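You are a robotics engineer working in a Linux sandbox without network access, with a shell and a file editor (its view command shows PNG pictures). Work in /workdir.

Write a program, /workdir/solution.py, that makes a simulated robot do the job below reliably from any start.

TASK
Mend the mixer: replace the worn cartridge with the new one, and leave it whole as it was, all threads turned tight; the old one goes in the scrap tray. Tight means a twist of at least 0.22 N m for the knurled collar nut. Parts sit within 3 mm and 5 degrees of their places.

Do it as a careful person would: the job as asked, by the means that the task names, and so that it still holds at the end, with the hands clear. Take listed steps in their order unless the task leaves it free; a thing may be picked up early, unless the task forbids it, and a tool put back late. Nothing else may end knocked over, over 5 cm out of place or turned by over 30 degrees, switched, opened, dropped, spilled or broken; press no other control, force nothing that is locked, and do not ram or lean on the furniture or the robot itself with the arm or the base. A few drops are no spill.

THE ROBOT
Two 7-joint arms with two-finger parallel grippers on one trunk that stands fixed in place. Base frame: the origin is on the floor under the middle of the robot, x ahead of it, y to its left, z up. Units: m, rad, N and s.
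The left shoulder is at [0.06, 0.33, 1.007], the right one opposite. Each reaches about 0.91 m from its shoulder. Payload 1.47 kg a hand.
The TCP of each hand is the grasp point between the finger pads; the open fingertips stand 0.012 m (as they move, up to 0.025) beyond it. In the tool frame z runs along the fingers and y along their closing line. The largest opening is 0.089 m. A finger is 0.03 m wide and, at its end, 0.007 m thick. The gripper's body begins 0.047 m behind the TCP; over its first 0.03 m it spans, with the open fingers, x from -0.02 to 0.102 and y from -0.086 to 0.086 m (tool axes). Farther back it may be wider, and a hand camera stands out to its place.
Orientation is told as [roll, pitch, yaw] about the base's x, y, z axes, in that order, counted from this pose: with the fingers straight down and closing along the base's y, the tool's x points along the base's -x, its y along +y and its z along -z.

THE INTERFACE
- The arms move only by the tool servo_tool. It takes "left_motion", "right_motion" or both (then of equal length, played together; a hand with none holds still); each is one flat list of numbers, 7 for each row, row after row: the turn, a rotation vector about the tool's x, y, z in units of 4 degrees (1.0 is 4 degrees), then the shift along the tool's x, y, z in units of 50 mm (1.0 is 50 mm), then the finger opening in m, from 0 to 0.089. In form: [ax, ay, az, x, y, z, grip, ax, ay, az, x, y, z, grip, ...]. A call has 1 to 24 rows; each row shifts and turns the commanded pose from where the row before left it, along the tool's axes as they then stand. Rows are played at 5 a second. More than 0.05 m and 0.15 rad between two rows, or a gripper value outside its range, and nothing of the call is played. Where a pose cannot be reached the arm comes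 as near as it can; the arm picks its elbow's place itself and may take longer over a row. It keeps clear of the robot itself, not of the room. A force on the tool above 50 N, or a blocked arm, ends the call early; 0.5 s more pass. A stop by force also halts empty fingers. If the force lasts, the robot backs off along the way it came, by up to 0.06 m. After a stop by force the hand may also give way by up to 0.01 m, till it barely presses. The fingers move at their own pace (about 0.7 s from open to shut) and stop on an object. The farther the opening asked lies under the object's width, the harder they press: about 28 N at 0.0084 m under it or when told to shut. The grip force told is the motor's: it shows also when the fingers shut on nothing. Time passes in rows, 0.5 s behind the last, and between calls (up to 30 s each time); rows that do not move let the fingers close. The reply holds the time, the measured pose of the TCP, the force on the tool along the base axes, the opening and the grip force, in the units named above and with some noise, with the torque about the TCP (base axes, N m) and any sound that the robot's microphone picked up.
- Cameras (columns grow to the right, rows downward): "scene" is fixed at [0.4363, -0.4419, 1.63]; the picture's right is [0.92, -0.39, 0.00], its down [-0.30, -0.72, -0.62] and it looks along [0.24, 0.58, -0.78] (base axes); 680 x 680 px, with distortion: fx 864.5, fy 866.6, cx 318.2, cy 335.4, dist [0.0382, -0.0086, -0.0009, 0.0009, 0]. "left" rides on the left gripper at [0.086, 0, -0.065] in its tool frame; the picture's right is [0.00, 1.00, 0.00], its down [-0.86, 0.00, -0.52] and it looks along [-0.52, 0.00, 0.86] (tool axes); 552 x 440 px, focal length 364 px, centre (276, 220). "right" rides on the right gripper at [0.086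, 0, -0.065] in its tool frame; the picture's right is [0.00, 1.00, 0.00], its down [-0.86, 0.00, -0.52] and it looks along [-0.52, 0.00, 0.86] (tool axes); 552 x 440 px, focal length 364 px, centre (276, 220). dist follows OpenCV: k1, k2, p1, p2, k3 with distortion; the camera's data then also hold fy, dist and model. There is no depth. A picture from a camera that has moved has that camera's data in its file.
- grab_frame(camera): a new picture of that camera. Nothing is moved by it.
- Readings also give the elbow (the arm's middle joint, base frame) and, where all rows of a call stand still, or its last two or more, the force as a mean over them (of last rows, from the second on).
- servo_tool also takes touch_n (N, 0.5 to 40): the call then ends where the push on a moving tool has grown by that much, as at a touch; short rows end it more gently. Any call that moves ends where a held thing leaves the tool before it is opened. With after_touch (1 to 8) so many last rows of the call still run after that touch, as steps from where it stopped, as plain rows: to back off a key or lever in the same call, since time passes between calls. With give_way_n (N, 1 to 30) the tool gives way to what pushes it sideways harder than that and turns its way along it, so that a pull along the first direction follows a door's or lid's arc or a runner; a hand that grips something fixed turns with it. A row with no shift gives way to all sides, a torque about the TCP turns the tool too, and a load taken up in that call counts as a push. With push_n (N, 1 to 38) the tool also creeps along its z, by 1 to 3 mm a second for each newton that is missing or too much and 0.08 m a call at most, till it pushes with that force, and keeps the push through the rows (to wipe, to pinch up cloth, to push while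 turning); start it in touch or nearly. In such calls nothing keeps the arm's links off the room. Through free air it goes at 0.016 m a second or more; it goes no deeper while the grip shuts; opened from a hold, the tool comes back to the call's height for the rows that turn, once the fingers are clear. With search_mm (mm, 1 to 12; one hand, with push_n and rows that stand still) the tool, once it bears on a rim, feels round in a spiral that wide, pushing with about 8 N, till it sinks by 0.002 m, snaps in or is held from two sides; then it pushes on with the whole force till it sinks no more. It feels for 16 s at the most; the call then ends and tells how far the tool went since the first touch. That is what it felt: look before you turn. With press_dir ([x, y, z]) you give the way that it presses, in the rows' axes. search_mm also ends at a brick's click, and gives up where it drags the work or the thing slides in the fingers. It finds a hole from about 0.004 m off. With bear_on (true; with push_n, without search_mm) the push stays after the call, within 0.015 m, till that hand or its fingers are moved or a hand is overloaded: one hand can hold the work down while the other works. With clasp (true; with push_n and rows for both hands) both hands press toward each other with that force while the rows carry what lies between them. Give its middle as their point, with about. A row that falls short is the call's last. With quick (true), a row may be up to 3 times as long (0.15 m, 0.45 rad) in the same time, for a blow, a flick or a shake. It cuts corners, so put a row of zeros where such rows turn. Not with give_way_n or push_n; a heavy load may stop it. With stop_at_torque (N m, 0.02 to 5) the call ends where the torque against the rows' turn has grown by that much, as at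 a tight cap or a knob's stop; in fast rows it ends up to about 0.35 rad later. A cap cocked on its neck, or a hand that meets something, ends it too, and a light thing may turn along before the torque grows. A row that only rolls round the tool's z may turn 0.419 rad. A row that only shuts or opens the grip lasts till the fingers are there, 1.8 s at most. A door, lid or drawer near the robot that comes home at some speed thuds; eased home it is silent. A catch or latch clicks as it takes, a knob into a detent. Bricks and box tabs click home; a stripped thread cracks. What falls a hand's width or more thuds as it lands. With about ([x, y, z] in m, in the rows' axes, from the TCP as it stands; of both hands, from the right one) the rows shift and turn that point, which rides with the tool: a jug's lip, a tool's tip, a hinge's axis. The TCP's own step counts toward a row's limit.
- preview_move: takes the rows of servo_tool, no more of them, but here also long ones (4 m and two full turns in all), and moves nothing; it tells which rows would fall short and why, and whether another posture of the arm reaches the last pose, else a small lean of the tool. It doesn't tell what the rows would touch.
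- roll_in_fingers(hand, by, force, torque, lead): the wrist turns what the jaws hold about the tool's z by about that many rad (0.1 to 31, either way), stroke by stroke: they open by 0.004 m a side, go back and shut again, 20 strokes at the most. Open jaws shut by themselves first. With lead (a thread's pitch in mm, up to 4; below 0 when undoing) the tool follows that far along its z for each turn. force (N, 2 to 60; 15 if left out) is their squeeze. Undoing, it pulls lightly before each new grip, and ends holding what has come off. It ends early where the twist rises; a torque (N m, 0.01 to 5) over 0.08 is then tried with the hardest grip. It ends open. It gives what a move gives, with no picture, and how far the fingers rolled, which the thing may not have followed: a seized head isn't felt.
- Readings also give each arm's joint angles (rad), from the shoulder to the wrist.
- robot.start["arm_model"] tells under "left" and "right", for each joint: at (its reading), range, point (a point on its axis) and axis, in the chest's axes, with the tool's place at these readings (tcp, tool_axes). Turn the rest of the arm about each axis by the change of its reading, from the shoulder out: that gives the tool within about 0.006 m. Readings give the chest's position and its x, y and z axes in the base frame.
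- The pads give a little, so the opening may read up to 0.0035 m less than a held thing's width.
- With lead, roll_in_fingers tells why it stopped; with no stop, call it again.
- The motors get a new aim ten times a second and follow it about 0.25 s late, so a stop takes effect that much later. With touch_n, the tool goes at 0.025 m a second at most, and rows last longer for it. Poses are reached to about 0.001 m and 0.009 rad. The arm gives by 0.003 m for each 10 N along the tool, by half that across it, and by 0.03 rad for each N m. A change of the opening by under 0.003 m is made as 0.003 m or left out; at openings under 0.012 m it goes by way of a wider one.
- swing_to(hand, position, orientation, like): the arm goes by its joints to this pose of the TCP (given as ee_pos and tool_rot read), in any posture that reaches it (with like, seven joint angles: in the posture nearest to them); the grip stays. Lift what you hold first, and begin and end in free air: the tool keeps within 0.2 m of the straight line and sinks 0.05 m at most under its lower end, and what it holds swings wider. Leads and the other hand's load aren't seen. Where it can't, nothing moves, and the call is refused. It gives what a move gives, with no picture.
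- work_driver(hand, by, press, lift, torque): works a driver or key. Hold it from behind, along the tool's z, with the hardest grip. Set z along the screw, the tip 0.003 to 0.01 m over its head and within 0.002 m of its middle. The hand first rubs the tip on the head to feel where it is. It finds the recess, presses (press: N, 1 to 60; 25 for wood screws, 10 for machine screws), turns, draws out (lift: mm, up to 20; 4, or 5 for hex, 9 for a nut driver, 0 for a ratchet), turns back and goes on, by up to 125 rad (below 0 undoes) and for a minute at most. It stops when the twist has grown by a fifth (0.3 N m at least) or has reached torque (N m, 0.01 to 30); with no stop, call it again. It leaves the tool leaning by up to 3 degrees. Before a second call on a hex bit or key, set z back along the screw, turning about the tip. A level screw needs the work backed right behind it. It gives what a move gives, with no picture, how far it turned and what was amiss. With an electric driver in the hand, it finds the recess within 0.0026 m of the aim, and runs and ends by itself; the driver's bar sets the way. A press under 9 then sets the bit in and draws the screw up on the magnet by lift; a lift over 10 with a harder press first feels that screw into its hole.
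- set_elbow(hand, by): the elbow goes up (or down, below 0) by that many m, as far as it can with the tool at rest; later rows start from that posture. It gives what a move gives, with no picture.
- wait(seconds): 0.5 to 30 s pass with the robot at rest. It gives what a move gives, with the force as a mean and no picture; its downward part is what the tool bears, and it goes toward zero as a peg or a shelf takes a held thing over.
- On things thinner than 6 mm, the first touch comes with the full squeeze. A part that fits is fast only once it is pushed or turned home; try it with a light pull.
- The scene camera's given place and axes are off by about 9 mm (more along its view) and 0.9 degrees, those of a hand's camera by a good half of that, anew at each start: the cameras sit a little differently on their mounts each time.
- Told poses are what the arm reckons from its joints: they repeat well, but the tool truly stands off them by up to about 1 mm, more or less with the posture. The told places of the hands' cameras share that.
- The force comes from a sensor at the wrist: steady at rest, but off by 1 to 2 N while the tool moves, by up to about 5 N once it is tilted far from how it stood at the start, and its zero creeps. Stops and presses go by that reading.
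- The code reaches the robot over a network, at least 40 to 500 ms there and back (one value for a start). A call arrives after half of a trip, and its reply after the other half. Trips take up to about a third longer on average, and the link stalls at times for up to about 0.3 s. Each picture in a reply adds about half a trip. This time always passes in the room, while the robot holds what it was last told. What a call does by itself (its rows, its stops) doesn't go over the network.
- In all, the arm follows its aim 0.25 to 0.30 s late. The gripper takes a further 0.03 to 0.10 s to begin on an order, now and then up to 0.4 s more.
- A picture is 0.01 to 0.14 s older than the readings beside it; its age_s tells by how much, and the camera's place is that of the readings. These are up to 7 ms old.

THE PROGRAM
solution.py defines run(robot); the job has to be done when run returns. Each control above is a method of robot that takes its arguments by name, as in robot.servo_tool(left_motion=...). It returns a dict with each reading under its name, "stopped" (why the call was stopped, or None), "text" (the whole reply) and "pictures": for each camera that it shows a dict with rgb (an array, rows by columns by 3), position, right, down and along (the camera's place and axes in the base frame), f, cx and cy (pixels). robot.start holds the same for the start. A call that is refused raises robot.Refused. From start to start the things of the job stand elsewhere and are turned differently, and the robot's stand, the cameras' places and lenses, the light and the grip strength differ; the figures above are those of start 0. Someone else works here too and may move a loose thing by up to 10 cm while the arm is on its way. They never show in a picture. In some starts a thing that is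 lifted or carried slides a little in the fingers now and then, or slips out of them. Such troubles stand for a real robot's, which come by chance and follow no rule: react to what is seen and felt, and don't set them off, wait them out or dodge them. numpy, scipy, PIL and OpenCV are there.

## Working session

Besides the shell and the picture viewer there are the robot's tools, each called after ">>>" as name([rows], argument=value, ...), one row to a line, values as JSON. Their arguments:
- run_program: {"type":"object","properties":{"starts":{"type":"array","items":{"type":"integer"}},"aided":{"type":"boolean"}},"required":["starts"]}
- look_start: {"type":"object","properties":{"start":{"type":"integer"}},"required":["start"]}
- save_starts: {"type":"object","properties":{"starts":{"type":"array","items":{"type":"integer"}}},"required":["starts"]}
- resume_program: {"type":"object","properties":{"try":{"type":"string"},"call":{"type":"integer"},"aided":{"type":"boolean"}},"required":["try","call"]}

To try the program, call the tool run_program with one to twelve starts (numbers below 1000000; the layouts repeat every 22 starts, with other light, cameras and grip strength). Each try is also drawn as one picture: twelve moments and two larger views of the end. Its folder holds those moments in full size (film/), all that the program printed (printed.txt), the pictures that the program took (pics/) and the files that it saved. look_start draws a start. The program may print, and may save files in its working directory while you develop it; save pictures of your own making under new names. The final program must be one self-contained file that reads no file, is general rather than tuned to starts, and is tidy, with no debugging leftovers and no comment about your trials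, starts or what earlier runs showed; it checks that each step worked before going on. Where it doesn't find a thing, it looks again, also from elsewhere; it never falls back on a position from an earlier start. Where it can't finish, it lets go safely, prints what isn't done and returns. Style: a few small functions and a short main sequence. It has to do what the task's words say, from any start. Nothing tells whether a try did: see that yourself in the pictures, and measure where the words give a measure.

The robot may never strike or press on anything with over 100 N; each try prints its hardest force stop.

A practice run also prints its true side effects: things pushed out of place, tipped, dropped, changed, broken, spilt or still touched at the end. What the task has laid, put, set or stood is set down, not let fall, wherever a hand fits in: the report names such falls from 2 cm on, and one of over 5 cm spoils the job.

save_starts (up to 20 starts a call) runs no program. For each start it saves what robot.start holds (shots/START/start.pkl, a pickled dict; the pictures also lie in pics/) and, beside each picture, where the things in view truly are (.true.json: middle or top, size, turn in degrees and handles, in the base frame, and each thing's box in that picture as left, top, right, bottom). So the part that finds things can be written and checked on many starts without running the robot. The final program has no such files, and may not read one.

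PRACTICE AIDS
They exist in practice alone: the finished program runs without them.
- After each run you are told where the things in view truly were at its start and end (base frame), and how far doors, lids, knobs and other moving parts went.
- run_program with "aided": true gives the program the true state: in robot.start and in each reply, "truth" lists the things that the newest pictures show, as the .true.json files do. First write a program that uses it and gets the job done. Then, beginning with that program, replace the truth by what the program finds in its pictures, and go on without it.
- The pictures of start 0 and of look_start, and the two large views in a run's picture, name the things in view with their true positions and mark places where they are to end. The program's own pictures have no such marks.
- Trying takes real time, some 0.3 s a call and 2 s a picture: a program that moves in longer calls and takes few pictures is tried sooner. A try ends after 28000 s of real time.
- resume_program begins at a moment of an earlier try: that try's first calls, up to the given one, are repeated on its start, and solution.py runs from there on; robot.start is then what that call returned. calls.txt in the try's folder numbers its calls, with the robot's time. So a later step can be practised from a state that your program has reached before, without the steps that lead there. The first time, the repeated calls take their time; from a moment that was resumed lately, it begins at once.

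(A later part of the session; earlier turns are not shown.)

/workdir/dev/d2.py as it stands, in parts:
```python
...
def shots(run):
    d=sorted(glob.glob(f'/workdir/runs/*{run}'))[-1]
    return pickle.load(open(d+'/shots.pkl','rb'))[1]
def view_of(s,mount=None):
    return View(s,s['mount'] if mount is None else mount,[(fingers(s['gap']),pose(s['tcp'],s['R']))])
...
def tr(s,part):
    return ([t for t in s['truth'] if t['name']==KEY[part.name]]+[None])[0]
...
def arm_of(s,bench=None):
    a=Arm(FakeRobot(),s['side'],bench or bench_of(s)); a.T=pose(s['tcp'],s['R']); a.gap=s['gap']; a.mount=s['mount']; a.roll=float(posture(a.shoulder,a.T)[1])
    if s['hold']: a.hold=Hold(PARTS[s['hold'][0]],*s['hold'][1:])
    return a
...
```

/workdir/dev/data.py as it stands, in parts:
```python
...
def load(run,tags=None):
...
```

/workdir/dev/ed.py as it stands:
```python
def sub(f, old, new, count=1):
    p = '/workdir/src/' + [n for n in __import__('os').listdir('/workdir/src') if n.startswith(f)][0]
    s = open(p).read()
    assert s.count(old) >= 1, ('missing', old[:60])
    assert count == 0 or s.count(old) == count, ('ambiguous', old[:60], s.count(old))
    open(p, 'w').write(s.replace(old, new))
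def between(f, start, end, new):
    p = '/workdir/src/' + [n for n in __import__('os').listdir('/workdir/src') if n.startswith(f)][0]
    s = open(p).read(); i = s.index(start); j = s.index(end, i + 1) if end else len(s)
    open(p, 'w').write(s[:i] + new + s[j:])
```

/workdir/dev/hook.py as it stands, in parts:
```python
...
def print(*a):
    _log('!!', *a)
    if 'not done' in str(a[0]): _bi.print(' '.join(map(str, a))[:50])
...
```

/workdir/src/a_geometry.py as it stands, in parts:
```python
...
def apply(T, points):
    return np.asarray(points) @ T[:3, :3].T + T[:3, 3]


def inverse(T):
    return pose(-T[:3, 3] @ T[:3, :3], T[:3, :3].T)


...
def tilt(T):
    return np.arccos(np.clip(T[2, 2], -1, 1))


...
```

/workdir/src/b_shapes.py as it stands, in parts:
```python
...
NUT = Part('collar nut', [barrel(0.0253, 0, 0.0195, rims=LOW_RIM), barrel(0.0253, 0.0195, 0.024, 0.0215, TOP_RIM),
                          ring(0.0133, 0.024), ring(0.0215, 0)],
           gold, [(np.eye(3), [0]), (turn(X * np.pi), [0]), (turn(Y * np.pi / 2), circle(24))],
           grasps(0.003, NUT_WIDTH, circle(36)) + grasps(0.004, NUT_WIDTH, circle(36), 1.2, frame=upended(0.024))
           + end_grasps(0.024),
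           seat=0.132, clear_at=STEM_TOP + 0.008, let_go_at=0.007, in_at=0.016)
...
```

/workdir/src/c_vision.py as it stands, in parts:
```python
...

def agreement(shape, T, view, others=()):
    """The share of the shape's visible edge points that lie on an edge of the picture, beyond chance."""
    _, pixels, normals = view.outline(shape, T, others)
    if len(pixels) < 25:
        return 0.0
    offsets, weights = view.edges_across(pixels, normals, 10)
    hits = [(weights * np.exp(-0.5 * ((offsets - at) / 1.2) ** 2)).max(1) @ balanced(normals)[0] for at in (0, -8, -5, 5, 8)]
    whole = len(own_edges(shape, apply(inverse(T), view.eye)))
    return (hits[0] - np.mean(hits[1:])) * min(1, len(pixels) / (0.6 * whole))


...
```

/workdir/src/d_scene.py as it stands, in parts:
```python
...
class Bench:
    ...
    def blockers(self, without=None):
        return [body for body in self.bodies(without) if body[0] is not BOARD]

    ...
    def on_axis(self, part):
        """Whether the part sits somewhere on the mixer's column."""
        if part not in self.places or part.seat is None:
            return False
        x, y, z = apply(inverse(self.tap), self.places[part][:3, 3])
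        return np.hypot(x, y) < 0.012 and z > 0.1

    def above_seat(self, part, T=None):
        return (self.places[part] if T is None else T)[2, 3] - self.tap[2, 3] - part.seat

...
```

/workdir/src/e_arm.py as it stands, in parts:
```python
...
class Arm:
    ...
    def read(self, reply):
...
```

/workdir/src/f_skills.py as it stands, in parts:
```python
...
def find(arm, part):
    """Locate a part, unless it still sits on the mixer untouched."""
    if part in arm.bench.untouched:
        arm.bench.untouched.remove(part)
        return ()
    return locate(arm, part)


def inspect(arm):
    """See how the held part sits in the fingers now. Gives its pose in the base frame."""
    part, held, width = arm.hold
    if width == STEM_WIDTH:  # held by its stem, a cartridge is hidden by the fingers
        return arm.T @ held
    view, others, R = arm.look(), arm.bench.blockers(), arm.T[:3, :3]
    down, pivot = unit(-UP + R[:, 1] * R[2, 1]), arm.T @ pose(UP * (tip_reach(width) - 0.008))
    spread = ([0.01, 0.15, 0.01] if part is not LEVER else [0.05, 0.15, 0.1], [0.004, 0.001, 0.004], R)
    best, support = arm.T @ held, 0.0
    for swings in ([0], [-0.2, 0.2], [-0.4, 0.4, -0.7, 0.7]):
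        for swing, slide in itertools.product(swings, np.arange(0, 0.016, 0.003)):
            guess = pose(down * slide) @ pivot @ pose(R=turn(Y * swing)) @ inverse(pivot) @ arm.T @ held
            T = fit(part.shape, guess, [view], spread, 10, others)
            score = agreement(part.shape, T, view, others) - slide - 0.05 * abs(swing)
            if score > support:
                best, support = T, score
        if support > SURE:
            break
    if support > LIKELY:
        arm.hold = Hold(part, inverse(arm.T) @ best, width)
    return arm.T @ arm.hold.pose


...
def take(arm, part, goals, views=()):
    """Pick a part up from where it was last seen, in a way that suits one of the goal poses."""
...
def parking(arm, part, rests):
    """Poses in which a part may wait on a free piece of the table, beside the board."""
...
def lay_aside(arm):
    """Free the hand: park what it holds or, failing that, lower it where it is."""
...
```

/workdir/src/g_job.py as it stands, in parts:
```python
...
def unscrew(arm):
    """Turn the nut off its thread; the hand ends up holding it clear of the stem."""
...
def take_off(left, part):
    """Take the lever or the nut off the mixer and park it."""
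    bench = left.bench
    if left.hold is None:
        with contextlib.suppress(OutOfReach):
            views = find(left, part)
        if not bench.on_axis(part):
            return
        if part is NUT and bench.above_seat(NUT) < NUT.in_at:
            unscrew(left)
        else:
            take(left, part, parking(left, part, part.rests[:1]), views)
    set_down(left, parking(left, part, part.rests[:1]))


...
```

```bash
cd /workdir; cat > /tmp/e.py <<'E'
exec(open('/workdir/dev/ed.py').read())
sub('c','''def agreement(shape, T, view, others=()):
    """The share of the shape's visible edge points that lie on an edge of the picture, beyond chance."""''',
'''def agreement(shape, T, view, others=(), in_sight=0.6):
    """The share of the shape's visible edge points that lie on an edge of the picture, beyond chance.
    It counts less if under the share in_sight of the edges show at all."""''')
sub('c','len(pixels) / (0.6 * whole))','len(pixels) / (in_sight * whole))')
sub('f','score = agreement(part.shape, T, view, others) - slide - 0.05 * abs(swing)',
 'score = agreement(part.shape, T, view, others, 0.25) - slide - 0.2 * tilt(inverse(arm.T @ held) @ T)')
sub('g','''    bench = left.bench
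    if left.hold is None:
        with contextlib.suppress(OutOfReach):
            views = find(left, part)
        if not bench.on_axis(part):
            return
        if part is NUT and bench.above_seat(NUT) < NUT.in_at:
            unscrew(left)
        else:
            take(left, part, parking(left, part, part.rests[:1]), views)
    set_down''','''    bench = left.bench
    lay_aside(left)
    with contextlib.suppress(OutOfReach):
        views = find(left, part)
    if not bench.on_axis(part):
        return
    if part is NUT and bench.above_seat(NUT) < NUT.in_at:
        unscrew(left)
    else:
        take(left, part, parking(left, part, part.rests[:1]), views)
    set_down''')
E
python3 /tmp/e.py
cat > dev/i3.py <<'E'
# replay every in-hand inspection offline against the truth
exec(open('/workdir/dev/d2.py').read())
import collections
res=collections.defaultdict(list)
for d in sorted(glob.glob('/workdir/runs/0'+sys.argv[1]+'*')):
    if not os.path.exists(d+'/shots.pkl'): continue
    S=pickle.load(open(d+'/shots.pkl','rb'))[1]
    for k,s in enumerate(S):
        if not s['tag'].startswith('inspect') or not s['hold']: continue
        arm=arm_of(s); v=view_of(s); arm.look=lambda: v
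        part=arm.hold.part; t=tr(s,part)
        if not t: continue
        before=arm.T@arm.hold.pose
        T=inspect(arm)
        e=(apply(T,part.middle)-t['centre'])*1000; e0=(apply(before,part.middle)-t['centre'])*1000
        dt=np.degrees(tilt(T))-t['tilt']
        res[part.name].append((np.linalg.norm(e),abs(dt)))
        if np.linalg.norm(e)>4.5 or abs(dt)>5: print(os.path.basename(d),k,part.name,e.round(1),'before',e0.round(1),'tilt',round(np.degrees(tilt(T))),t['tilt'],round(agreement(part.shape,T,v,arm.bench.blockers(),0.25),2))
for k,v in res.items(): print(k,len(v),np.percentile(v,[50,90,100],axis=0).T.round(1).tolist())
E
export OMP_NUM_THREADS=1 OPENBLAS_NUM_THREADS=1; (python3 dev/i3.py '30' > /tmp/a.txt &  python3 dev/i3.py '2[789]' > /tmp/b.txt; wait); cat /tmp/a.txt /tmp/b.txt | cut -c1-170
```

```text
030_start75 10 lever [  2.7   3.  -26.7] before [  2.5   2.9 -25.9] tilt 46 4 0.36
030_start75 11 lever [  1.4   3.  -27.1] before [  2.7   3.  -26.7] tilt 45 4 0.34
030_start75 12 lever [  0.7   3.  -27.6] before [  1.4   3.  -27.1] tilt 46 4 0.31
030_start75 14 lever [  1.6   2.9 -26.4] before [  0.    3.  -24.7] tilt 45 4 0.33
030_start75 15 lever [  1.3   2.9 -27.4] before [  1.6   2.9 -26.4] tilt 46 4 0.34
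030_start76 10 lever [  1.1   2.4 -28.7] before [  1.5   2.4 -28.9] tilt 41 0 0.42
030_start76 11 lever [  1.1   2.4 -28.6] before [  1.1   2.4 -28.7] tilt 41 0 0.44
030_start76 12 lever [  1.1   2.4 -28.6] before [  1.1   2.4 -28.6] tilt 41 0 0.42
030_start76 13 lever [  1.2   2.4 -28.5] before [  1.1   2.4 -28.6] tilt 41 0 0.43
030_start76 14 lever [  1.    2.4 -28.5] before [  1.2   2.4 -28.5] tilt 41 0 0.4
030_start76 15 lever [  1.    2.4 -28.5] before [  1.    2.4 -28.5] tilt 41 0 0.42
030_start77 54 lever [-0.1  1.5 10.8] before [-0.2  1.2  7.5] tilt 90 90 0.63
030_start77 104 lever [ 0.9 -0.6  7.9] before [-0.1  1.3 10.2] tilt 92 90 0.41
030_start77 105 lever [ 1.4 -2.8  3.9] before [ 1.4 -2.6  6.8] tilt 89 88 0.44
030_start77 106 lever [ 1.3 -2.9  3.8] before [ 1.4 -2.8  4.1] tilt 89 89 0.52
030_start77 107 lever [ 2.  -2.7  3.2] before [ 1.9 -2.9  3.9] tilt 90 89 0.53
030_start77 108 lever [-0.3 -3.2  5.2] before [-0.2 -2.8  3.7] tilt 90 89 0.58
030_start77 121 lever [ 2.7 -2.6 -3.2] before [ 1.7 -1.6 -1.9] tilt 88 88 0.56
030_start77 132 lever [ 0.5 -0.4 -7.5] before [-0.3  1.5 -5.7] tilt 91 91 0.39
030_start77 133 lever [ 0.7 -1.4 -9. ] before [ 0.7 -0.8 -6.8] tilt 89 89 0.51
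030_start77 134 lever [  0.1  -2.  -11.2] before [ 0.5 -2.3 -9.1] tilt 90 90 0.48
030_start77 163 lever [-0.9 -0.2  9.8] before [0.2 1.  9.7] tilt 90 90 0.47
030_start77 164 lever [-0.9 10.7 -1.7] before [-1.4 10.6 -1. ] tilt 1 0 0.53
030_start77 165 lever [-0.6  9.8 -1.4] before [-0.5  9.7 -1.5] tilt 0 0 0.46
030_start77 166 lever [ 0.8 11.8 -2.3] before [ 0.8  9.9 -1.7] tilt 2 2 0.5
030_start77 167 lever [ 0.3 13.4 -1.9] before [-0.1 12.3 -2.3] tilt 2 2 0.57
030_start78 60 lever [-1.   1.4 10.2] before [-0.4  1.4  7.2] tilt 90 90 0.59
lever 68 [[2.9, 27.6, 28.8], [0.5, 41.2, 41.6]]
collar nut 30 [[0.9, 1.5, 1.6], [0.5, 1.0, 1.1]]
new cartridge 13 [[1.1, 1.3, 1.4], [0.4, 2.6, 3.0]]
028_start62 61 lever [-45.  -17.4  -2.4] before [-45.7 -21.1  -3.1] tilt 175 175 0.32
028_start62 62 lever [-39.3 -16.4   2.1] before [-39.3 -16.4   2.1] tilt 90 76 -0.01
028_start62 63 lever [-44.6  -9.3 -17.6] before [-44.6  -9.3 -17.6] tilt 90 43 0.01
029_start70 56 lever [42.6 49.8 18.7] before [42.2 49.4 19. ] tilt 18 18 0.45
029_start70 60 lever [ 35.9 -59.1  -4.8] before [ 35.6 -59.5  -4.8] tilt 176 175 0.42
029_start70 61 lever [-54.1 -32.2 -27.9] before [-54.5 -31.6 -28.8] tilt 90 90 0.33
029_start70 62 lever [-51.5 -29.8 -35. ] before [-51.4 -30.2 -34.6] tilt 90 90 0.23
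029_start70 79 lever [-32.8 -61.1  -2.8] before [-32.9 -61.7  -1.6] tilt 90 90 0.6
029_start70 80 lever [-67.9  14.5  -1.5] before [-68.1  13.8  -1. ] tilt 1 0 0.49
029_start70 81 lever [-69.   12.   -0.9] before [-68.9  12.2  -0.9] tilt 0 0 0.51
029_start70 82 lever [-69.9   5.5  -1.2] before [-70.    5.8  -1.5] tilt 1 1 0.48
029_start70 83 lever [-69.7   6.2  -0.1] before [-69.6   7.2  -0.3] tilt 1 1 0.49
029_start70 84 lever [-69.1   7.   -0.5] before [-69.4   8.   -0.5] tilt 1 1 0.48
029_start70 85 lever [-69.3  10.7  -1.1] before [-68.8  10.3  -1.1] tilt 0 0 0.49
029_start70 86 lever [-69.3  10.1  -1.4] before [-69.6  10.1  -1.4] tilt 0 0 0.49
029_start70 87 lever [-69.4   5.4  -1.7] before [-69.4   5.9  -2.1] tilt 1 1 0.47
029_start70 88 lever [-70.3   7.8  -1.1] before [-70.4   8.1  -1.2] tilt 1 1 0.43
029_start70 89 lever [-70.    9.8  -1. ] before [-70.    8.5  -0.7] tilt 1 1 0.49
029_start70 90 lever [-69.5   8.2  -1.9] before [-69.5   7.3  -2.1] tilt 0 0 0.46
029_start70 91 lever [-70.3   7.7  -2.1] before [-70.2   7.2  -2.5] tilt 0 1 0.43
029_start70 92 lever [-70.4   7.3  -2.1] before [-70.5   7.1  -2.1] tilt 1 1 0.43
029_start70 93 lever [-70.7   5.   -3.9] before [-70.8   4.3  -3.7] tilt 2 2 0.47
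029_start70 94 lever [-69.9   6.5  -4.1] before [-69.8   5.   -4. ] tilt 2 2 0.5
029_start70 95 lever [-70.8   6.1  -2.1] before [-70.9   4.8  -2.2] tilt 0 0 0.51
029_start70 96 lever [-70.9   5.5  -2.6] before [-71.    5.   -2.8] tilt 1 1 0.46
029_start70 97 lever [-70.4   6.3  -3.4] before [-70.3   6.6  -3.3] tilt 1 2 0.48
029_start70 98 lever [-70.8   5.   -3.7] before [-70.8   5.   -3.9] tilt 2 2 0.48
029_start70 99 lever [-70.6   5.6  -3.7] before [-70.7   5.6  -3.6] tilt 2 2 0.49
029_start70 100 lever [-70.9   3.5  -1.1] before [-70.7   3.5  -1.1] tilt 0 0 0.5
029_start70 101 lever [-70.4   3.3  -1.4] before [-70.6   3.3  -1.3] tilt 0 0 0.46
029_start70 102 lever [-70.9   5.3  -2.1] before [-71.2   5.3  -2. ] tilt 0 0 0.5
029_start70 103 lever [-71.3   1.4  -2.5] before [-71.    1.   -2.2] tilt 1 1 0.45
029_start70 104 lever [-71.    0.5  -2.4] before [-71.1   1.5  -2.9] tilt 1 1 0.5
029_start70 105 lever [-19.6 -67.8  -6.7] before [-19.9 -67.4  -8.5] tilt 90 90 0.56
029_start70 106 lever [-18.4 -67.2 -13.1] before [-18.6 -67.3 -11.5] tilt 90 90 0.56
029_start73 75 lever [ 12.4  52.  -11. ] before [16.4 58.4 -4.7] tilt 168 175 0.21
029_start73 76 lever [ 12.1  52.  -11.1] before [ 12.1  51.9 -11.5] tilt 168 175 0.24
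029_start73 77 lever [ 12.1  51.9 -11.1] before [ 12.2  52.  -11. ] tilt 168 175 0.22
029_start73 78 lever [ 12.8  52.2 -11.1] before [ 12.1  51.9 -11.1] tilt 168 175 0.21
029_start73 79 lever [ 12.8  52.2 -11.1] before [ 12.7  52.2 -11.1] tilt 168 175 0.22
029_start73 80 lever [ 12.3  52.  -11.2] before [ 12.5  52.1 -11.2] tilt 168 175 0.23
029_start73 81 lever [ 12.5  52.1 -11.1] before [ 12.3  51.9 -11.2] tilt 168 175 0.23
lever 101 [[2.3, 70.9, 71.4], [0.3, 1.6, 46.6]]
collar nut 75 [[1.4, 2.2, 2.8], [0.6, 0.8, 4.8]]
new cartridge 37 [[1.4, 2.1, 2.4], [0.4, 0.7, 2.3]]
worn cartridge 18 [[1.7, 2.4, 2.7], [0.6, 1.0, 1.1]]
```

```bash
cd /workdir; dev/build
```

```text
1650 solution.py
```

>>> run_program(starts=[75,76,79,80,81,82,83,84,85,86], aided=true)

```text
start 75: the program ran to its end; ended at 855 s after 539 calls; force stops 0; side effects: none; picture: runs/031_start75/film.png
truly, at the start (base frame, m): new cartridge middle [0.585, 0.43, 0.777], turned -129.0 degrees; knurled collar nut middle [0.68, 0.17, 0.884], turned -90.0 degrees; tap lever middle [0.644, 0.17, 0.921], turned -90.0 degrees; scrap tray inside top [0.755, -0.062, 0.756], turned -90.0 degrees
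truly, at the end (base frame, m): knurled collar nut middle [0.68, 0.17, 0.885], turned 132.0 degrees; tap lever middle [0.644, 0.171, 0.921], turned -91.0 degrees; worn cartridge middle [0.755, -0.06, 0.793], turned -29.0 degrees; scrap tray inside top [0.755, -0.062, 0.756], turned -90.0 degrees

start 76: the program ran to its end; ended at 754 s after 422 calls; force stops 0; side effects: none; picture: runs/031_start76/film.png
truly, at the start (base frame, m): new cartridge middle [0.672, 0.337, 0.789], turned -8.0 degrees; knurled collar nut middle [0.68, 0.17, 0.884], turned -90.0 degrees; tap lever middle [0.644, 0.17, 0.921], turned -90.0 degrees; scrap tray inside top [0.755, -0.062, 0.756], turned -90.0 degrees
truly, at the end (base frame, m): knurled collar nut middle [0.68, 0.17, 0.885], turned 172.0 degrees; tap lever middle [0.644, 0.172, 0.921], turned -92.0 degrees; worn cartridge middle [0.756, -0.062, 0.793], turned -30.0 degrees; scrap tray inside top [0.755, -0.062, 0.756], turned -90.0 degrees

start 79: the program ran to its end; ended at 704 s after 421 calls; force stops 0; side effects: none; picture: runs/031_start79/film.png
truly, at the start (base frame, m): new cartridge middle [0.578, 0.287, 0.777], turned -109.0 degrees; knurled collar nut middle [0.68, 0.07, 0.884], turned -90.0 degrees; tap lever middle [0.644, 0.07, 0.921], turned -90.0 degrees; scrap tray inside top [0.755, -0.162, 0.756], turned -90.0 degrees
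truly, at the end (base frame, m): knurled collar nut middle [0.68, 0.07, 0.885], turned 174.0 degrees; tap lever middle [0.644, 0.07, 0.921], turned -89.0 degrees; worn cartridge middle [0.759, -0.162, 0.793], turned -105.0 degrees; scrap tray inside top [0.755, -0.162, 0.756], turned -90.0 degrees

start 80: the program ran to its end; ended at 710 s after 417 calls; force stops 0; side effects: none; picture: runs/031_start80/film.png
truly, at the start (base frame, m): new cartridge middle [0.643, 0.214, 0.789], turned 135.0 degrees; knurled collar nut middle [0.68, 0.07, 0.884], turned -90.0 degrees; tap lever middle [0.644, 0.07, 0.921], turned -90.0 degrees; scrap tray inside top [0.755, -0.162, 0.756], turned -90.0 degrees
truly, at the end (base frame, m): knurled collar nut middle [0.68, 0.07, 0.885], turned 174.0 degrees; tap lever middle [0.644, 0.071, 0.921], turned -91.0 degrees; worn cartridge middle [0.759, -0.162, 0.793], turned -105.0 degrees; scrap tray inside top [0.755, -0.162, 0.756], turned -90.0 degrees

start 81: the program ran to its end; ended at 666 s after 411 calls; force stops 0; side effects: none; picture: runs/031_start81/film.png
truly, at the start (base frame, m): new cartridge middle [0.578, 0.28, 0.777], turned -140.0 degrees; knurled collar nut middle [0.68, 0.17, 0.884], turned -90.0 degrees; tap lever middle [0.644, 0.17, 0.921], turned -90.0 degrees; scrap tray inside top [0.755, -0.062, 0.756], turned -90.0 degrees
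truly, at the end (base frame, m): knurled collar nut middle [0.681, 0.17, 0.885], turned 164.0 degrees; tap lever middle [0.645, 0.17, 0.921], turned -90.0 degrees; worn cartridge middle [0.755, -0.062, 0.793], turned -30.0 degrees; scrap tray inside top [0.755, -0.062, 0.756], turned -90.0 degrees

start 82: the program ran to its end; ended at 755 s after 423 calls; force stops 0; side effects: none; picture: runs/031_start82/film.png
truly, at the start (base frame, m): new cartridge middle [0.59, 0.311, 0.777], turned -139.0 degrees; knurled collar nut middle [0.68, 0.07, 0.884], turned -90.0 degrees; tap lever middle [0.644, 0.07, 0.921], turned -90.0 degrees; scrap tray inside top [0.755, -0.162, 0.756], turned -90.0 degrees
truly, at the end (base frame, m): knurled collar nut middle [0.68, 0.07, 0.885], turned 174.0 degrees; tap lever middle [0.644, 0.07, 0.921], turned -91.0 degrees; worn cartridge middle [0.756, -0.162, 0.793], turned -90.0 degrees; scrap tray inside top [0.755, -0.162, 0.756], turned -90.0 degrees

start 83: the program ran to its end; ended at 698 s after 432 calls; force stops 0; side effects: none; picture: runs/031_start83/film.png
truly, at the start (base frame, m): new cartridge middle [0.718, 0.207, 0.789], turned 62.0 degrees; knurled collar nut middle [0.68, 0.07, 0.884], turned -90.0 degrees; tap lever middle [0.644, 0.07, 0.921], turned -90.0 degrees; scrap tray inside top [0.755, -0.162, 0.756], turned -90.0 degrees
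truly, at the end (base frame, m): knurled collar nut middle [0.68, 0.07, 0.885], turned 178.0 degrees; tap lever middle [0.645, 0.069, 0.921], turned -89.0 degrees; worn cartridge middle [0.758, -0.163, 0.793], turned -90.0 degrees; scrap tray inside top [0.755, -0.162, 0.756], turned -90.0 degrees

start 84: the program ran to its end; ended at 794 s after 426 calls; force stops 0; side effects: none; picture: runs/031_start84/film.png
truly, at the start (base frame, m): new cartridge middle [0.659, 0.219, 0.789], turned -127.0 degrees; knurled collar nut middle [0.68, 0.07, 0.884], turned -90.0 degrees; tap lever middle [0.644, 0.07, 0.921], turned -90.0 degrees; scrap tray inside top [0.755, -0.162, 0.756], turned -90.0 degrees
truly, at the end (base frame, m): knurled collar nut middle [0.681, 0.071, 0.885], turned -178.0 degrees; tap lever middle [0.645, 0.07, 0.921], turned -90.0 degrees; worn cartridge middle [0.759, -0.161, 0.793], turned -90.0 degrees; scrap tray inside top [0.755, -0.162, 0.756], turned -90.0 degrees

start 85: the program ran to its end; ended at 738 s after 426 calls; force stops 0; side effects: none; picture: runs/031_start85/film.png
truly, at the start (base frame, m): new cartridge middle [0.561, 0.283, 0.757], turned -93.0 degrees; knurled collar nut middle [0.68, 0.07, 0.884], turned -90.0 degrees; tap lever middle [0.644, 0.07, 0.921], turned -90.0 degrees; scrap tray inside top [0.755, -0.162, 0.756], turned -90.0 degrees
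truly, at the end (base frame, m): knurled collar nut middle [0.68, 0.07, 0.885], turned 172.0 degrees; tap lever middle [0.644, 0.068, 0.921], turned -88.0 degrees; worn cartridge middle [0.759, -0.163, 0.793], turned -90.0 degrees; scrap tray inside top [0.755, -0.162, 0.756], turned -90.0 degrees

start 86: the program ran to its end; ended at 834 s after 445 calls; force stops 0; side effects: none; picture: runs/031_start86/film.png
truly, at the start (base frame, m): new cartridge middle [0.569, 0.221, 0.777], turned 58.0 degrees; knurled collar nut middle [0.68, 0.07, 0.884], turned -90.0 degrees; tap lever middle [0.644, 0.07, 0.921], turned -90.0 degrees; scrap tray inside top [0.755, -0.162, 0.756], turned -90.0 degrees
truly, at the end (base frame, m): knurled collar nut middle [0.68, 0.07, 0.885], turned 176.0 degrees; tap lever middle [0.644, 0.071, 0.921], turned -92.0 degrees; worn cartridge middle [0.757, -0.163, 0.793], turned -90.0 degrees; scrap tray inside top [0.755, -0.162, 0.756], turned -90.0 degrees
```

```bash
cd /workdir; for d in runs/031*; do echo $d; grep -h '!!\|tighten\|key_in\|~' $d/log.txt | grep -v 'heard: pop\|heard: snap' | sed 's/  */ /g' | cut -c1-170; done; cat runs/031_start75/printed.txt | head
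```

```text
runs/031_start75
93 !! the lever does not lift off
326 ~ stopped in row 6 (right hand): the held thing left the tool; the commanded pose is now the measured one [0.96, 0.859, -0.293, 1.091, -0.513, 0.717, 1.134]
328 !! the worn cartridge slipped out of the fingers
374 ~ stopped in row 9 (right hand): the held thing left the tool; the commanded pose is now the measured one [0.96, 0.862, -0.288, 1.044, -0.511, 0.782, 1.157]
375 !! the worn cartridge slipped out of the fingers
536 key_in[41] [[0.68, 0.17, 0.889], 90.0, 0] 
737 tighten[47] False [[0.68, 0.17, 0.885], 132.0, 0] 
759 tighten[47] True [[0.68, 0.17, 0.885], 132.0, 0] 
782 !! the lever is no longer where it was
runs/031_start76
444 key_in[28] [[0.68, 0.17, 0.889], -91.0, 0] 
643 tighten[34] True [[0.68, 0.17, 0.885], 172.0, 0] 
672 !! the lever is no longer where it was
runs/031_start79
421 key_in[28] [[0.68, 0.071, 0.889], 89.0, 0] 
610 tighten[34] True [[0.68, 0.07, 0.885], 174.0, 0] 
runs/031_start80
426 key_in[28] [[0.68, 0.07, 0.889], 90.0, 0] 
618 tighten[34] True [[0.68, 0.07, 0.885], 174.0, 0] 
runs/031_start81
399 key_in[28] [[0.68, 0.17, 0.889], 89.0, 0] 
586 tighten[34] True [[0.68, 0.17, 0.885], 164.0, 0] 
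runs/031_start82
456 key_in[28] [[0.681, 0.07, 0.889], 90.0, 0] 
655 tighten[34] True [[0.68, 0.07, 0.885], 174.0, 0] 
runs/031_start83
416 key_in[28] [[0.68, 0.07, 0.889], -90.0, 0] 
605 tighten[34] True [[0.68, 0.07, 0.885], 178.0, 0] 
runs/031_start84
448 key_in[28] [[0.68, 0.07, 0.889], 90.0, 0] 
654 tighten[34] True [[0.68, 0.07, 0.885], -178.0, 0] 
685 !! the lever is no longer where it was
runs/031_start85
454 key_in[29] [[0.68, 0.07, 0.889], -92.0, 0] 
642 tighten[35] True [[0.68, 0.07, 0.885], 172.0, 0] 
runs/031_start86
410 ~ stopped in row 4 (left hand): the held thing left the tool; the commanded pose is now the measured one [-0.059, 0.323, 0.307, 1.953, -0.131, 0.885, -2.012]
412 !! the new cartridge slipped out of the fingers
502 key_in[32] [[0.68, 0.07, 0.889], 90.0, 0] 
712 tighten[38] False [[0.68, 0.07, 0.885], 176.0, 0] 
740 tighten[38] True [[0.68, 0.07, 0.885], 176.0, 0] 
```

```bash
cd /workdir; dev/lg 031_start75 150 | grep -v "inspect\|next_stop" | head -70; for s in 76 84; do dev/lg 031_start$s 150 | grep -B2 -A2 "no longer"; done; grep -h "tighten" runs/0{1,2}*/log.txt | sed 's/.*\], //' | cut -d, -f1 | sort -n | tr '\n' ' '
```

```text
58 survey[8] tap [0.6807 0.1706 0.739 ] -0.2 mount [-0.2 -0.1 -7. 1.5 -5.3 -6.9] ['lever', 'collar nut', 'worn cartridge', 'new cartridge', 'scrap tra
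70 touch_top[8] 0.194 0.7 tapz 0.7390 abs -0.3 
92 ~ heard: pop 
93 release[8] l p[0.6807 0.1709 0.9811] lean0 roll-0.25/-0.24 g0.0624 
93 !! the lever does not lift off
102 locate[10] lever true [0.644, 0.17, 0.922] y-90 t0 err [ 0.9 0.5 -1.1] y-89 t2 sup [0.4, 0.49] 
122 take[11] l p[0.6803 0.1717 0.9599] lean1 roll-0.27/-0.25 g0.0480 
141 release[14] l p[0.6826 0.571 0.8119] lean7 roll-0.82/-0.90 g0.0619 
160 grip_nut[14] tap [0.6805 0.1705] [[0.68, 0.17, 0.884], -90.0, 0] 
170 grip_nut[14] tap [0.6804 0.1706] [[0.68, 0.17, 0.884], -90.0, 0] 
183 grip_nut[14] tap [0.6804 0.1707] [[0.68, 0.17, 0.885], -163.0, 0] 
195 grip_nut[14] tap [0.6804 0.1707] [[0.68, 0.17, 0.886], 123.0, 0] 
206 grip_nut[14] tap [0.6804 0.1707] [[0.68, 0.17, 0.887], 49.0, 0] 
220 grip_nut[14] tap [0.6804 0.1708] [[0.68, 0.17, 0.889], -24.0, 0] 
235 grip_nut[14] tap [0.6804 0.1708] [[0.68, 0.17, 0.89], -98.0, 0] 
268 release[17] l p[0.622 0.6319 0.8001] lean1 roll-2.05/-2.29 g0.0648 
308 locate[22] scrap true [0.755, -0.062, 0.766] y-90 t0 err [-1.4 -2.5 2.7] y-90 t0 sup [0.17, 0.45] 
326 ~ stopped in row 6 (right hand): the held thing left the tool; the commanded pose is now the measured one [0.96, 0.859, -0.293, 1.091, -0.513, 0.7
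328 !! the worn cartridge slipped out of the fingers
338 locate[24] scrap true [0.755, -0.062, 0.766] y-90 t0 err [-1.2 -0.8 2.6] y-90 t2 sup [0.31, 0.41] 
352 locate[26] worn c true [0.68, 0.17, 0.889] y-92 t0 err [-0.6 -0.2 0.6] y-93 t1 sup [0.43, 0.3] cpu2.6
374 ~ stopped in row 9 (right hand): the held thing left the tool; the commanded pose is now the measured one [0.96, 0.862, -0.288, 1.044, -0.511, 0.7
375 !! the worn cartridge slipped out of the fingers
386 locate[29] scrap true [0.755, -0.062, 0.766] y-90 t0 err [-1.1 -0.6 2.4] y-91 t2 sup [0.3, 0.4] 
400 locate[31] worn c true [0.68, 0.17, 0.889] y-92 t0 err [-1.2 -0.9 0.9] y-92 t1 sup [0.42, 0.32] cpu2.5
420 take[32] r p[0.672 0.1683 0.9783] lean44 roll1.14/1.23 g0.0089 
440 release[33] r p[ 0.7409 -0.0845 0.8771] lean45 roll-1.40/-1.63 g0.0233 
449 locate[35] worn c true [0.754, -0.06, 0.793] y-29 t0 err [ 0.8 0.5 -0.6] y-34 t1 sup [0.4, 0.44] 
464 locate[37] new ca true [0.585, 0.43, 0.777] y-129 t0 err [1. 0.6 0.9] y-38 t0 sup [0.54, 0.49] 
482 take[38] l p[0.5872 0.4306 0.8095] lean1 roll2.23/2.29 g0.0343 
498 release[41] l p[0.6805 0.1711 0.9731] lean1 roll2.09/2.19 g0.0485 
536 key_in[41] [[0.68, 0.17, 0.889], 90.0, 0] 
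543 touch_top[41] 0.186 -0.0 tapz 0.7397 abs -0.3 
554 locate[43] collar true [0.621, 0.632, 0.752] y-141 t0 err [0.5 0.5 1.1] y-60 t2 sup [0.64, 0.64] 
574 take[44] l p[0.6223 0.6331 0.7873] lean1 roll0.39/0.32 g0.0509 
595 release[47] l p[0.6791 0.1699 0.9386] lean0 roll0.33/0.36 g0.0648 
612 grip_nut[47] tap [0.6804 0.1707] [[0.68, 0.17, 0.891], 174.0, 0] 
619 grip_nut[47] tap [0.6804 0.1707] [[0.68, 0.17, 0.891], 173.0, 1] 
637 grip_nut[47] tap [0.6804 0.1707] [[0.68, 0.17, 0.89], -113.0, 0] 
652 grip_nut[47] tap [0.6802 0.1706] [[0.68, 0.17, 0.888], -40.0, 0] 
667 grip_nut[47] tap [0.6803 0.1706] [[0.68, 0.17, 0.887], 34.0, 0] 
689 grip_nut[47] tap [0.6803 0.1706] [[0.68, 0.17, 0.886], 107.0, 0] 
711 grip_nut[47] tap [0.6802 0.1706] [[0.68, 0.17, 0.885], -179.0, 0] 
720 grip_nut[47] tap [0.6801 0.1705] [[0.68, 0.17, 0.885], 171.0, 0] 
734 grip_nut[47] tap [0.6802 0.1705] [[0.68, 0.17, 0.885], 144.0, 0] 
737 tighten[47] False [[0.68, 0.17, 0.885], 132.0, 0] 
744 grip_nut[47] tap [0.6801 0.1704] [[0.68, 0.17, 0.885], 133.0, 0] 
750 grip_nut[47] tap [0.6801 0.1704] [[0.68, 0.17, 0.885], 136.0, 0] 
758 grip_nut[47] tap [0.6801 0.1704] [[0.68, 0.17, 0.885], 132.0, 0] 
759 tighten[47] True [[0.68, 0.17, 0.885], 132.0, 0] 
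767 touch_top[47] 0.158 -0.5 tapz 0.7397 abs -0.8 
778 locate[49] lever true [0.669, 0.531, 0.762] y-19 t0 err [0.6 1.9 0.3] y-19 t1 sup [0.49, 0.52] 
782 !! the lever is no longer where it was
790 locate[52] lever true [0.6, 0.586, 0.762] y-33 t0 err [ 0.1 1.3 -0.3] y-33 t1 sup [0.38, 0.54] cpu2.9
808 take[53] l p[0.6188 0.6154 0.7845] lean1 roll-0.41/-0.51 g0.0480 
828 release[56] l p[0.6785 0.1701 0.978 ] lean0 roll-0.26/-0.23 g0.0624 
836 touch_top[56] 0.194 1.3 tapz 0.7397 abs 1.0 
838 ~ heard: snap 
839 press_home[56] [[0.644, 0.171, 0.921], -91.0, 0] 
848 locate[58] lever true [0.644, 0.171, 0.921] y-91 t0 err [ 1. 0.1 -0.7] y-91 t3 sup [0.38, 0.47] 
855 END cpu 34
655 touch_top[34] 0.158 0.1 tapz 0.7387 abs -1.2 
667 locate[36] lever true [0.62, 0.531, 0.762] y-61 t0 err [-0.9 1.9 -0.8] y-61 t1 sup [0.49, 0.48] 
672 !! the lever is no longer where it was
683 locate[39] lever true [0.708, 0.527, 0.762] y-50 t0 err [-1.4 2.2 -1. ] y-50 t1 sup [0.53, 0.53] cpu3.1
708 take[40] l p[0.7341 0.552 0.787 ] lean11 roll-0.37/-0.49 g0.0480 
666 touch_top[34] 0.158 -0.3 tapz 0.7404 abs 0.1 
680 locate[36] lever true [0.622, 0.431, 0.762] y-30 t0 err [ 0.9 1.4 -0.5] y-30 t0 sup [0.58, 0.44] 
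685 !! the lever is no longer where it was
697 locate[39] lever true [0.654, 0.483, 0.762] y-28 t0 err [-0.5 1.4 1.4] y-28 t7 sup [0.43, 0.39] cpu2.9
722 take[40] l p[0.6717 0.5158 0.7901] lean11 roll-0.01/-0.11 g0.0476 
-167.0 -141.0 -53.0 72.0 87 !! not done: taking the lever off 99.0 126.0 129.0 132.0 132.0 132.0 132.0 132.0 132.0 132.0 132.0 132.0 132.0 132.0 132.0 132.0 132.0 132.0 132.0 132.0 132.0 132.0 132.0 132.0 132.0 132.0 132.0 132.0 132.0 132.0 132.0 132.0 132.0 132.0 132.0 132.0 132.0 132.0 132.0 132.0 132.0 132.0 132.0 132.0 132.0 132.0 132.0 132.0 132.0 132.0 132.0 132.0 132.0 132.0 132.0 132.0 132.0 132.0 132.0 132.0 132.0 132.0 132.0 132.0 132.0 132.0 132.0 132.0 132.0 132.0 132.0 132.0 132.0 132.0 132.0 132.0 132.0 132.0 132.0 132.0 132.0 132.0 132.0 143.0 161.0 171.0 171.0 172.0 172.0 172.0 172.0 172.0 172.0 172.0 173.0 173.0 173.0 174.0 177.0 203 !! not done: finding the mixer 748 !! not done: scrapping the worn cartridge 757 !! not done: fitting the new cartridge 798 !! not done: scrapping the worn cartridge 804 !! not done: scrapping the worn cartridge 821 !! not done: scrapping the worn cartridge 1126 !! not done: fitting the new cartridge 1303 !! not done: scrapping the worn cartridge 1574 !! not done: scrapping the worn cartridge 1607 !! not done: scrapping the worn cartridge 
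```

```bash
cd /workdir; for d in runs/*; do n=$(grep -h "tighten\[" $d/log.txt 2>/dev/null | sed 's/.*\] \(True\|False\) .*\], \(-\?[0-9]*\)\..*/\1\2/' | sed 's/True/T/;s/False/F/' | uniq -c | awk '{printf "%s%s ", $2, ($1>1?"x"$1:"")}'); [ -n "$n" ] && echo -n "$(basename $d | sed 's/_start/:/') $n| "; done; echo; grep -h "" runs/031_start75/calls.txt | awk '$0 ~ /./' | sed -n '1,3p'; grep -n "stop_at_torque" runs/031_start75/calls.txt | cut -c1-260 | tail -12
```

```text
022:45 F143 F132x78 | 023:44 T171 | 023:48 T172x6 | 025:46 T177 | 025:47 T161 | 025:50 T-167 | 026:49 T99 | 026:51 T129 | 026:52 T173 | 026:53 T171 | 027:54 T172 | 027:55 T174 | 027:56 T132 | 027:57 T173 | 027:58 T-53 | 027:59 T173 | 028:61 T126 | 028:62 T72 | 029:70 T132 | 029:73 T-141 | 030:71 T72 | 030:74 T11 | 030:77 T10 | 030:78 T-180 | 031:75 F132 T132 | 031:76 T172 | 031:79 T174 | 031:80 T174 | 031:81 T164 | 031:82 T174 | 031:83 T178 | 031:84 T-178 | 031:85 T172 | 031:86 F176 T176 | 
1 0.8 s servo_tool
2 3.9 s swing_to
3 4.7 s servo_tool
```

```bash
cd /workdir; for r in 026_start49 026_start51 027_start56 027_start58 028_start61 025_start50 025_start47 031_start81 031_start76 031_start86 031_start84 030_start74; do echo -n "$r: "; grep -h "grip_nut\|tighten\[\|key_in" runs/$r/log.txt | sed 's/.*key_in.*/KEY/; s/.*grip_nut.*, 0\.\([0-9]*\)\], \(-\?[0-9]*\)\.0, \([0-9]*\).*/\2@\1/; s/.*tighten.*\] \(T\|F\).*\], \(-\?[0-9]*\)\.0.*/\1\2/' | tr '\n' ' '; echo; done
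```

```text
026_start49: -90@884 -90@884 -163@885 123@886 50@887 -24@889 -97@89 -171@891 KEY 101@891 101@891 174@89 -112@888 -39@887 34@886 113@885 99@885 T99 
026_start51: -90@884 -90@884 -164@885 122@886 48@887 -26@889 -99@89 KEY 131@891 131@891 -155@89 -82@888 -9@887 64@886 138@885 129@885 129@885 T129 
027_start56: -90@884 -90@884 -163@885 124@886 50@887 -24@889 -97@89 KEY 145@891 145@891 -142@89 -68@888 5@887 78@886 153@885 133@885 132@885 T132 
027_start58: -90@884 -90@884 -163@885 123@886 50@887 -24@889 -97@89 KEY -51@891 -51@891 23@89 96@888 169@887 -117@886 -44@885 -53@885 -53@885 T-53 
028_start61: -90@884 -90@884 -163@885 124@886 50@887 -24@889 -97@89 KEY 127@891 127@891 -159@89 -86@888 -12@887 62@886 135@885 130@885 126@885 T126 
025_start50: -90@884 -90@884 -163@885 123@886 50@887 -24@889 -98@89 KEY -166@891 -165@891 -91@89 -18@888 56@887 130@886 -156@885 -163@885 -168@885 T-167 
025_start47: -90@884 -90@884 -164@885 123@886 49@887 -24@889 -97@89 KEY 160@891 160@891 -127@89 -53@888 20@887 94@886 167@885 166@885 161@885 T161 
031_start81: -90@884 -90@884 -164@885 122@886 49@887 -24@889 -99@89 KEY 165@891 165@891 -121@89 -48@888 25@887 99@886 173@885 171@885 164@885 T164 
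031_start76: -90@884 -90@884 -164@885 123@886 49@887 -24@889 -98@89 KEY 174@891 174@891 -113@89 -39@888 34@887 108@886 -173@885 172@885 T172 
031_start86: -90@884 -90@884 -163@885 123@886 50@887 -24@889 -97@89 KEY 179@891 179@891 -108@89 -35@888 39@887 113@886 -173@885 176@885 F176 176@885 177@885 176@885 T176 
031_start84: -90@884 -90@884 -163@885 123@886 50@887 -24@889 -97@89 KEY -178@891 -178@891 -106@89 -32@888 42@887 115@886 -171@885 -179@885 T-178 
030_start74: -90@884 -90@884 -163@885 123@886 49@887 -24@889 -98@89 KEY 12@891 12@891 85@89 158@888 -128@887 -55@886 19@885 16@885 11@885 T11 
```

```bash
cd /workdir; awk '$2>685 && $2<762' runs/031_start75/calls.txt | tr '\n' ';' | sed 's/servo_tool//g; s/ s / /g'; echo; grep -h "grip_nut\|tighten\[" runs/022_start45/log.txt | sed 's/.*grip_nut.*, 0\.\([0-9]*\)\], \(-\?[0-9]*\)\.0, \([0-9]*\).*/\2@\1/; s/.*tighten.*\] \(T\|F\).*\], \(-\?[0-9]*\)\.0.*/\1\2/' | head -40 | tr '\n' ' '; echo;  grep -h "grip_nut\|tighten\[" runs/029_start70/log.txt | sed 's/.*grip_nut.*, 0\.\([0-9]*\)\], \(-\?[0-9]*\)\.0, \([0-9]*\).*/\2@\1/; s/.*tighten.*\] \(T\|F\).*\], \(-\?[0-9]*\)\.0.*/\1\2/' | head -40 | tr '\n' ' '
```

```text
424 685.7 ;425 687.5 ;426 688.6 ;427 694.0 ;428 699.5 ;429 700.5 ;430 701.5 ;431 704.6 ;432 705.5 ;433 706.2 ;434 707.0 ;435 708.2 ;436 709.8 ;437 711.0 ;438 712.4 ;439 713.4 ;440 714.1 ;441 714.9 ;442 715.8 ;443 717.0 ;444 718.5 ;445 719.7 ;446 726.7 ;447 727.7 ;448 728.5 ;449 729.3 ;450 730.1 ;451 731.3 ;452 733.2 ;453 734.4 ;454 737.0 ;455 738.0 ;456 739.2 ;457 740.0 ;458 741.2 ;459 742.8 ;460 744.0 ;461 744.9 ;462 745.9 ;463 747.1 ;464 748.8 ;465 750.0 ;466 751.8 ;467 752.8 ;468 753.6 ;469 754.8 ;470 756.5 ;471 757.7 ;472 758.7 ;473 759.7 ;474 761.3 ;
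-90@884 -90@884 -163@885 124@886 50@887 -23@889 -96@89 160@891 160@891 -127@89 -54@888 20@887 94@886 168@885 166@885 F143 143@885 135@885 F132 132@885 132@885 F132 132@885 132@885 F132 132@885 133@885 F132 132@885 133@885 F132 132@885 132@885 F132 132@885 132@885 F132 132@885 132@885 F132 
-90@884 -90@884 -163@885 123@886 49@887 -24@889 -98@89 137@891 137@891 -150@89 -76@888 -2@887 71@886 144@885 138@885 132@885 T132 
```

```bash
cd /workdir; cat > solution.py <<'E'
import numpy as np
def run(robot):
    def step(deg):
        r = robot.servo_tool(left_motion=[0,0,deg/4,0,0,0,0]+[0]*7)
        t = [t for t in r['truth'] if 'nut' in t['name']][0]
        return f"{t['yaw']:.0f}:{r['left_ft_torque'][2]:.2f}" + (' '+str(r['heard']) if r.get('heard') else '')
    print(step(0))
    print('on ', *[step(3) for _ in range(22)])
    print('off', *[step(-3) for _ in range(30)])
    print('on ', *[step(3) for _ in range(32)])
E
```

```text
(no output)
```

>>> resume_program(try="031_start75", call=437, aided=true)

```text
start 75: the program ran to its end; ended at 796 s after 85 calls; force stops 0; side effects: tap collar is still touched; picture: runs/032_start75/film.png
truly, at the start (base frame, m): new cartridge middle [0.585, 0.43, 0.777], turned -129.0 degrees; knurled collar nut middle [0.68, 0.17, 0.884], turned -90.0 degrees; tap lever middle [0.644, 0.17, 0.921], turned -90.0 degrees; scrap tray inside top [0.755, -0.062, 0.756], turned -90.0 degrees
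truly, at the end (base frame, m): new cartridge middle [0.68, 0.17, 0.889], turned 90.0 degrees; knurled collar nut middle [0.68, 0.17, 0.885], turned 132.0 degrees; tap lever middle [0.669, 0.531, 0.762], turned -19.0 degrees; worn cartridge middle [0.755, -0.06, 0.793], turned -29.0 degrees; scrap tray inside top [0.755, -0.062, 0.756], turned -90.0 degrees; mixer tap middle [0.68, 0.126, 0.819], turned -90.0 degrees; tap kit board middle [0.715, 0.17, 0.751], turned -90.0 degrees; scrap tray middle [0.755, -0.062, 0.766], turned -90.0 degrees; tap leaflet middle [1.002, 0.097, 0.873], turned -99.0 degrees
-179:-0.02
on  178:0.12 175:0.15 172:0.18 172:0.18 169:0.19 166:0.24 163:0.24 160:0.30 156:-0.01 154:-0.01 150:0.04 147:0.03 145:-0.03 141:0.04 138:0.04 135:-0.02 133:0.02 132:0.45 132:0.61 132:0.48 132:0.43 132:0.35
off 134:-0.01 137:0.01 140:0.00 143:-0.02 146:0.00 149:-0.01 152:-0.03 155:-0.02 158:0.00 161:-0.30 164:-0.26 167:-0.21 170:-0.19 173:-0.16 176:-0.10 179:-0.09 -178:-0.05 -175:-0.02 -172:-0.03 -169:-0.02 -166:-0.03 -163:-0.03 -160:0.01 -157:0.00 -154:-0.03 -150:0.01 -147:-0.03 -145:0.04 -141:0.04 -139:-0.03
on  -141:0.04 -144:0.04 -148:0.01 -150:0.01 -153:0.02 -156:0.03 -159:0.04 -162:0.04 -165:0.04 -168:0.04 -171:0.04 -174:0.03 -177:0.06 180:0.09 177:0.10 174:0.13 171:0.20 168:0.20 165:0.27 162:0.28 159:0.28 156:-0.02 153:-0.02 150:-0.01 147:0.01 144:0.02 141:0.01 137:0.01 135:0.03 132:0.22 132:0.27 132:0.18
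```

```bash
cd /workdir; dev/lg 031_start76 150 | grep "grip_nut\|tighten" | tail -4; awk '$2>620 && $2<650' runs/031_start76/calls.txt | tr '\n' ';' | sed 's/servo_tool//g; s/ s / /g'
```

```text
604 grip_nut[34] tap [0.6801 0.1722] [[0.68, 0.17, 0.886], 108.0, 0] 
629 grip_nut[34] tap [0.6801 0.1723] [[0.68, 0.17, 0.885], -173.0, 0] 
642 grip_nut[34] tap [0.6801 0.1722] [[0.68, 0.17, 0.885], 172.0, 0] 
643 tighten[34] True [[0.68, 0.17, 0.885], 172.0, 0] 
340 620.9 ;341 621.9 ;342 623.2 ;343 625.0 ;344 626.3 ;345 627.2 ;346 628.6 ;347 633.2 ;348 634.4 ;349 635.4 ;350 636.3 ;351 637.3 ;352 638.6 ;353 640.5 ;354 641.9 ;355 643.1 ;356 644.3 ;357 646.0 ;358 647.4 ;359 648.8 ;360 649.9 ;
```

>>> resume_program(try="031_start76", call=346, aided=true)

```text
start 76: the program ran to its end; ended at 727 s after 85 calls; force stops 0; side effects: tap collar is still touched; picture: runs/033_start76/film.png
truly, at the start (base frame, m): new cartridge middle [0.672, 0.337, 0.789], turned -8.0 degrees; knurled collar nut middle [0.68, 0.17, 0.884], turned -90.0 degrees; tap lever middle [0.644, 0.17, 0.921], turned -90.0 degrees; scrap tray inside top [0.755, -0.062, 0.756], turned -90.0 degrees
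truly, at the end (base frame, m): new cartridge middle [0.68, 0.17, 0.889], turned -91.0 degrees; knurled collar nut middle [0.68, 0.17, 0.885], turned 172.0 degrees; tap lever middle [0.62, 0.531, 0.762], turned -61.0 degrees; worn cartridge middle [0.755, -0.062, 0.793], turned -30.0 degrees; scrap tray inside top [0.755, -0.062, 0.756], turned -90.0 degrees; mixer tap middle [0.68, 0.127, 0.819], turned -90.0 degrees; tap kit board middle [0.715, 0.17, 0.751], turned -90.0 degrees; scrap tray middle [0.755, -0.062, 0.766], turned -90.0 degrees; tap leaflet middle [1.007, 0.128, 0.873], turned -88.0 degrees
-173:-0.02
on  -176:0.23 -179:0.24 178:0.26 175:0.29 173:0.25 172:0.39 172:0.21 172:0.18 172:0.64 172:0.71 172:0.55 172:0.42 172:0.41 172:0.30 172:0.19 172:0.36 172:0.70 172:0.70 172:0.49 172:0.46 172:0.32 172:0.24
off 174:-0.31 177:-0.31 180:-0.27 -177:-0.24 -174:-0.19 -171:-0.19 -168:-0.14 -165:-0.03 -162:-0.04 -159:0.02 -156:-0.05 -153:-0.04 -150:-0.02 -147:0.02 -144:-0.04 -140:-0.05 -138:-0.05 -135:-0.05 -131:-0.05 -129:-0.04 -125:-0.03 -122:-0.05 -119:-0.06 -117:-0.05 -113:-0.05 -111:-0.05 -107:-0.05 -105:-0.05 -102:-0.04 -98:-0.02
on  -101:0.03 -104:0.03 -107:0.00 -110:0.03 -113:0.03 -116:0.02 -119:0.03 -122:0.02 -125:0.01 -128:0.03 -131:0.03 -134:0.02 -137:0.03 -140:0.02 -143:0.03 -146:-0.02 -149:-0.03 -152:-0.04 -155:-0.04 -158:0.01 -161:-0.06 -163:-0.05 -167:0.01 -169:0.12 -172:0.15 -175:0.20 -178:0.21 -179:0.24 178:0.25 175:0.28 172:0.27 172:0.53
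```

```bash
cd /workdir; awk '$2>80 && $2<96' runs/031_start75/calls.txt | tr '\n' ';' | sed 's/servo_tool//g; s/ s / /g'; echo; awk '$2>80 && $2<96' runs/031_start76/calls.txt | tr '\n' ';' | sed 's/servo_tool//g; s/ s / /g'; for d in runs/031*; do grep -h "heard: pop\|take\[8\]" $d/log.txt | cut -c1-14 | tr '\n' ' '; done; cat > solution.py <<'E'
import numpy as np
def run(robot):
    def step(mm):
        r = robot.servo_tool(left_motion=[0,0,0,0,0,-mm/50,0]+[0]*14)
        t = [t for t in r['truth'] if 'lever' in t['name']][0]
        step.r = r
        return f"{r['left_ee_pos'][2]:.4f}/{t['centre'][2]}:{r['left_mean force'][2]:.0f}" + (' '+str(r['heard']) if r.get('heard') else '')
    print(step(0), [k for k in step.r if 'mean' in k])
    print(*[step(1) for _ in range(10)])
E
```

```text
44 80.8 ;45 81.6 ;46 82.4 ;47 83.6 ;48 85.2 ;49 86.4 ;50 88.2 ;51 89.4 ;52 90.2 ;53 91.8 ;54 93.2 ;55 94.9 ;56 95.9 ;
38 82.2 ;39 83.5 ;40 84.5 ;41 87.2 ;42 88.6 ;43 90.3 ;44 91.6 ;45 93.6 ;46 95.0 ;92    ~ heard: 95    ~ heard: 97 take[8] l p 92    ~ heard: 96 take[8] l p 97    ~ heard: 99 take[8] l p 88    ~ heard: 90 take[8] l p 98    ~ heard: 101 take[8] l  92    ~ heard: 96 take[8] l p 102    ~ heard 106 take[8] l  89    ~ heard: 95 take[8] l p 103    ~ heard 106 take[8] l  
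```

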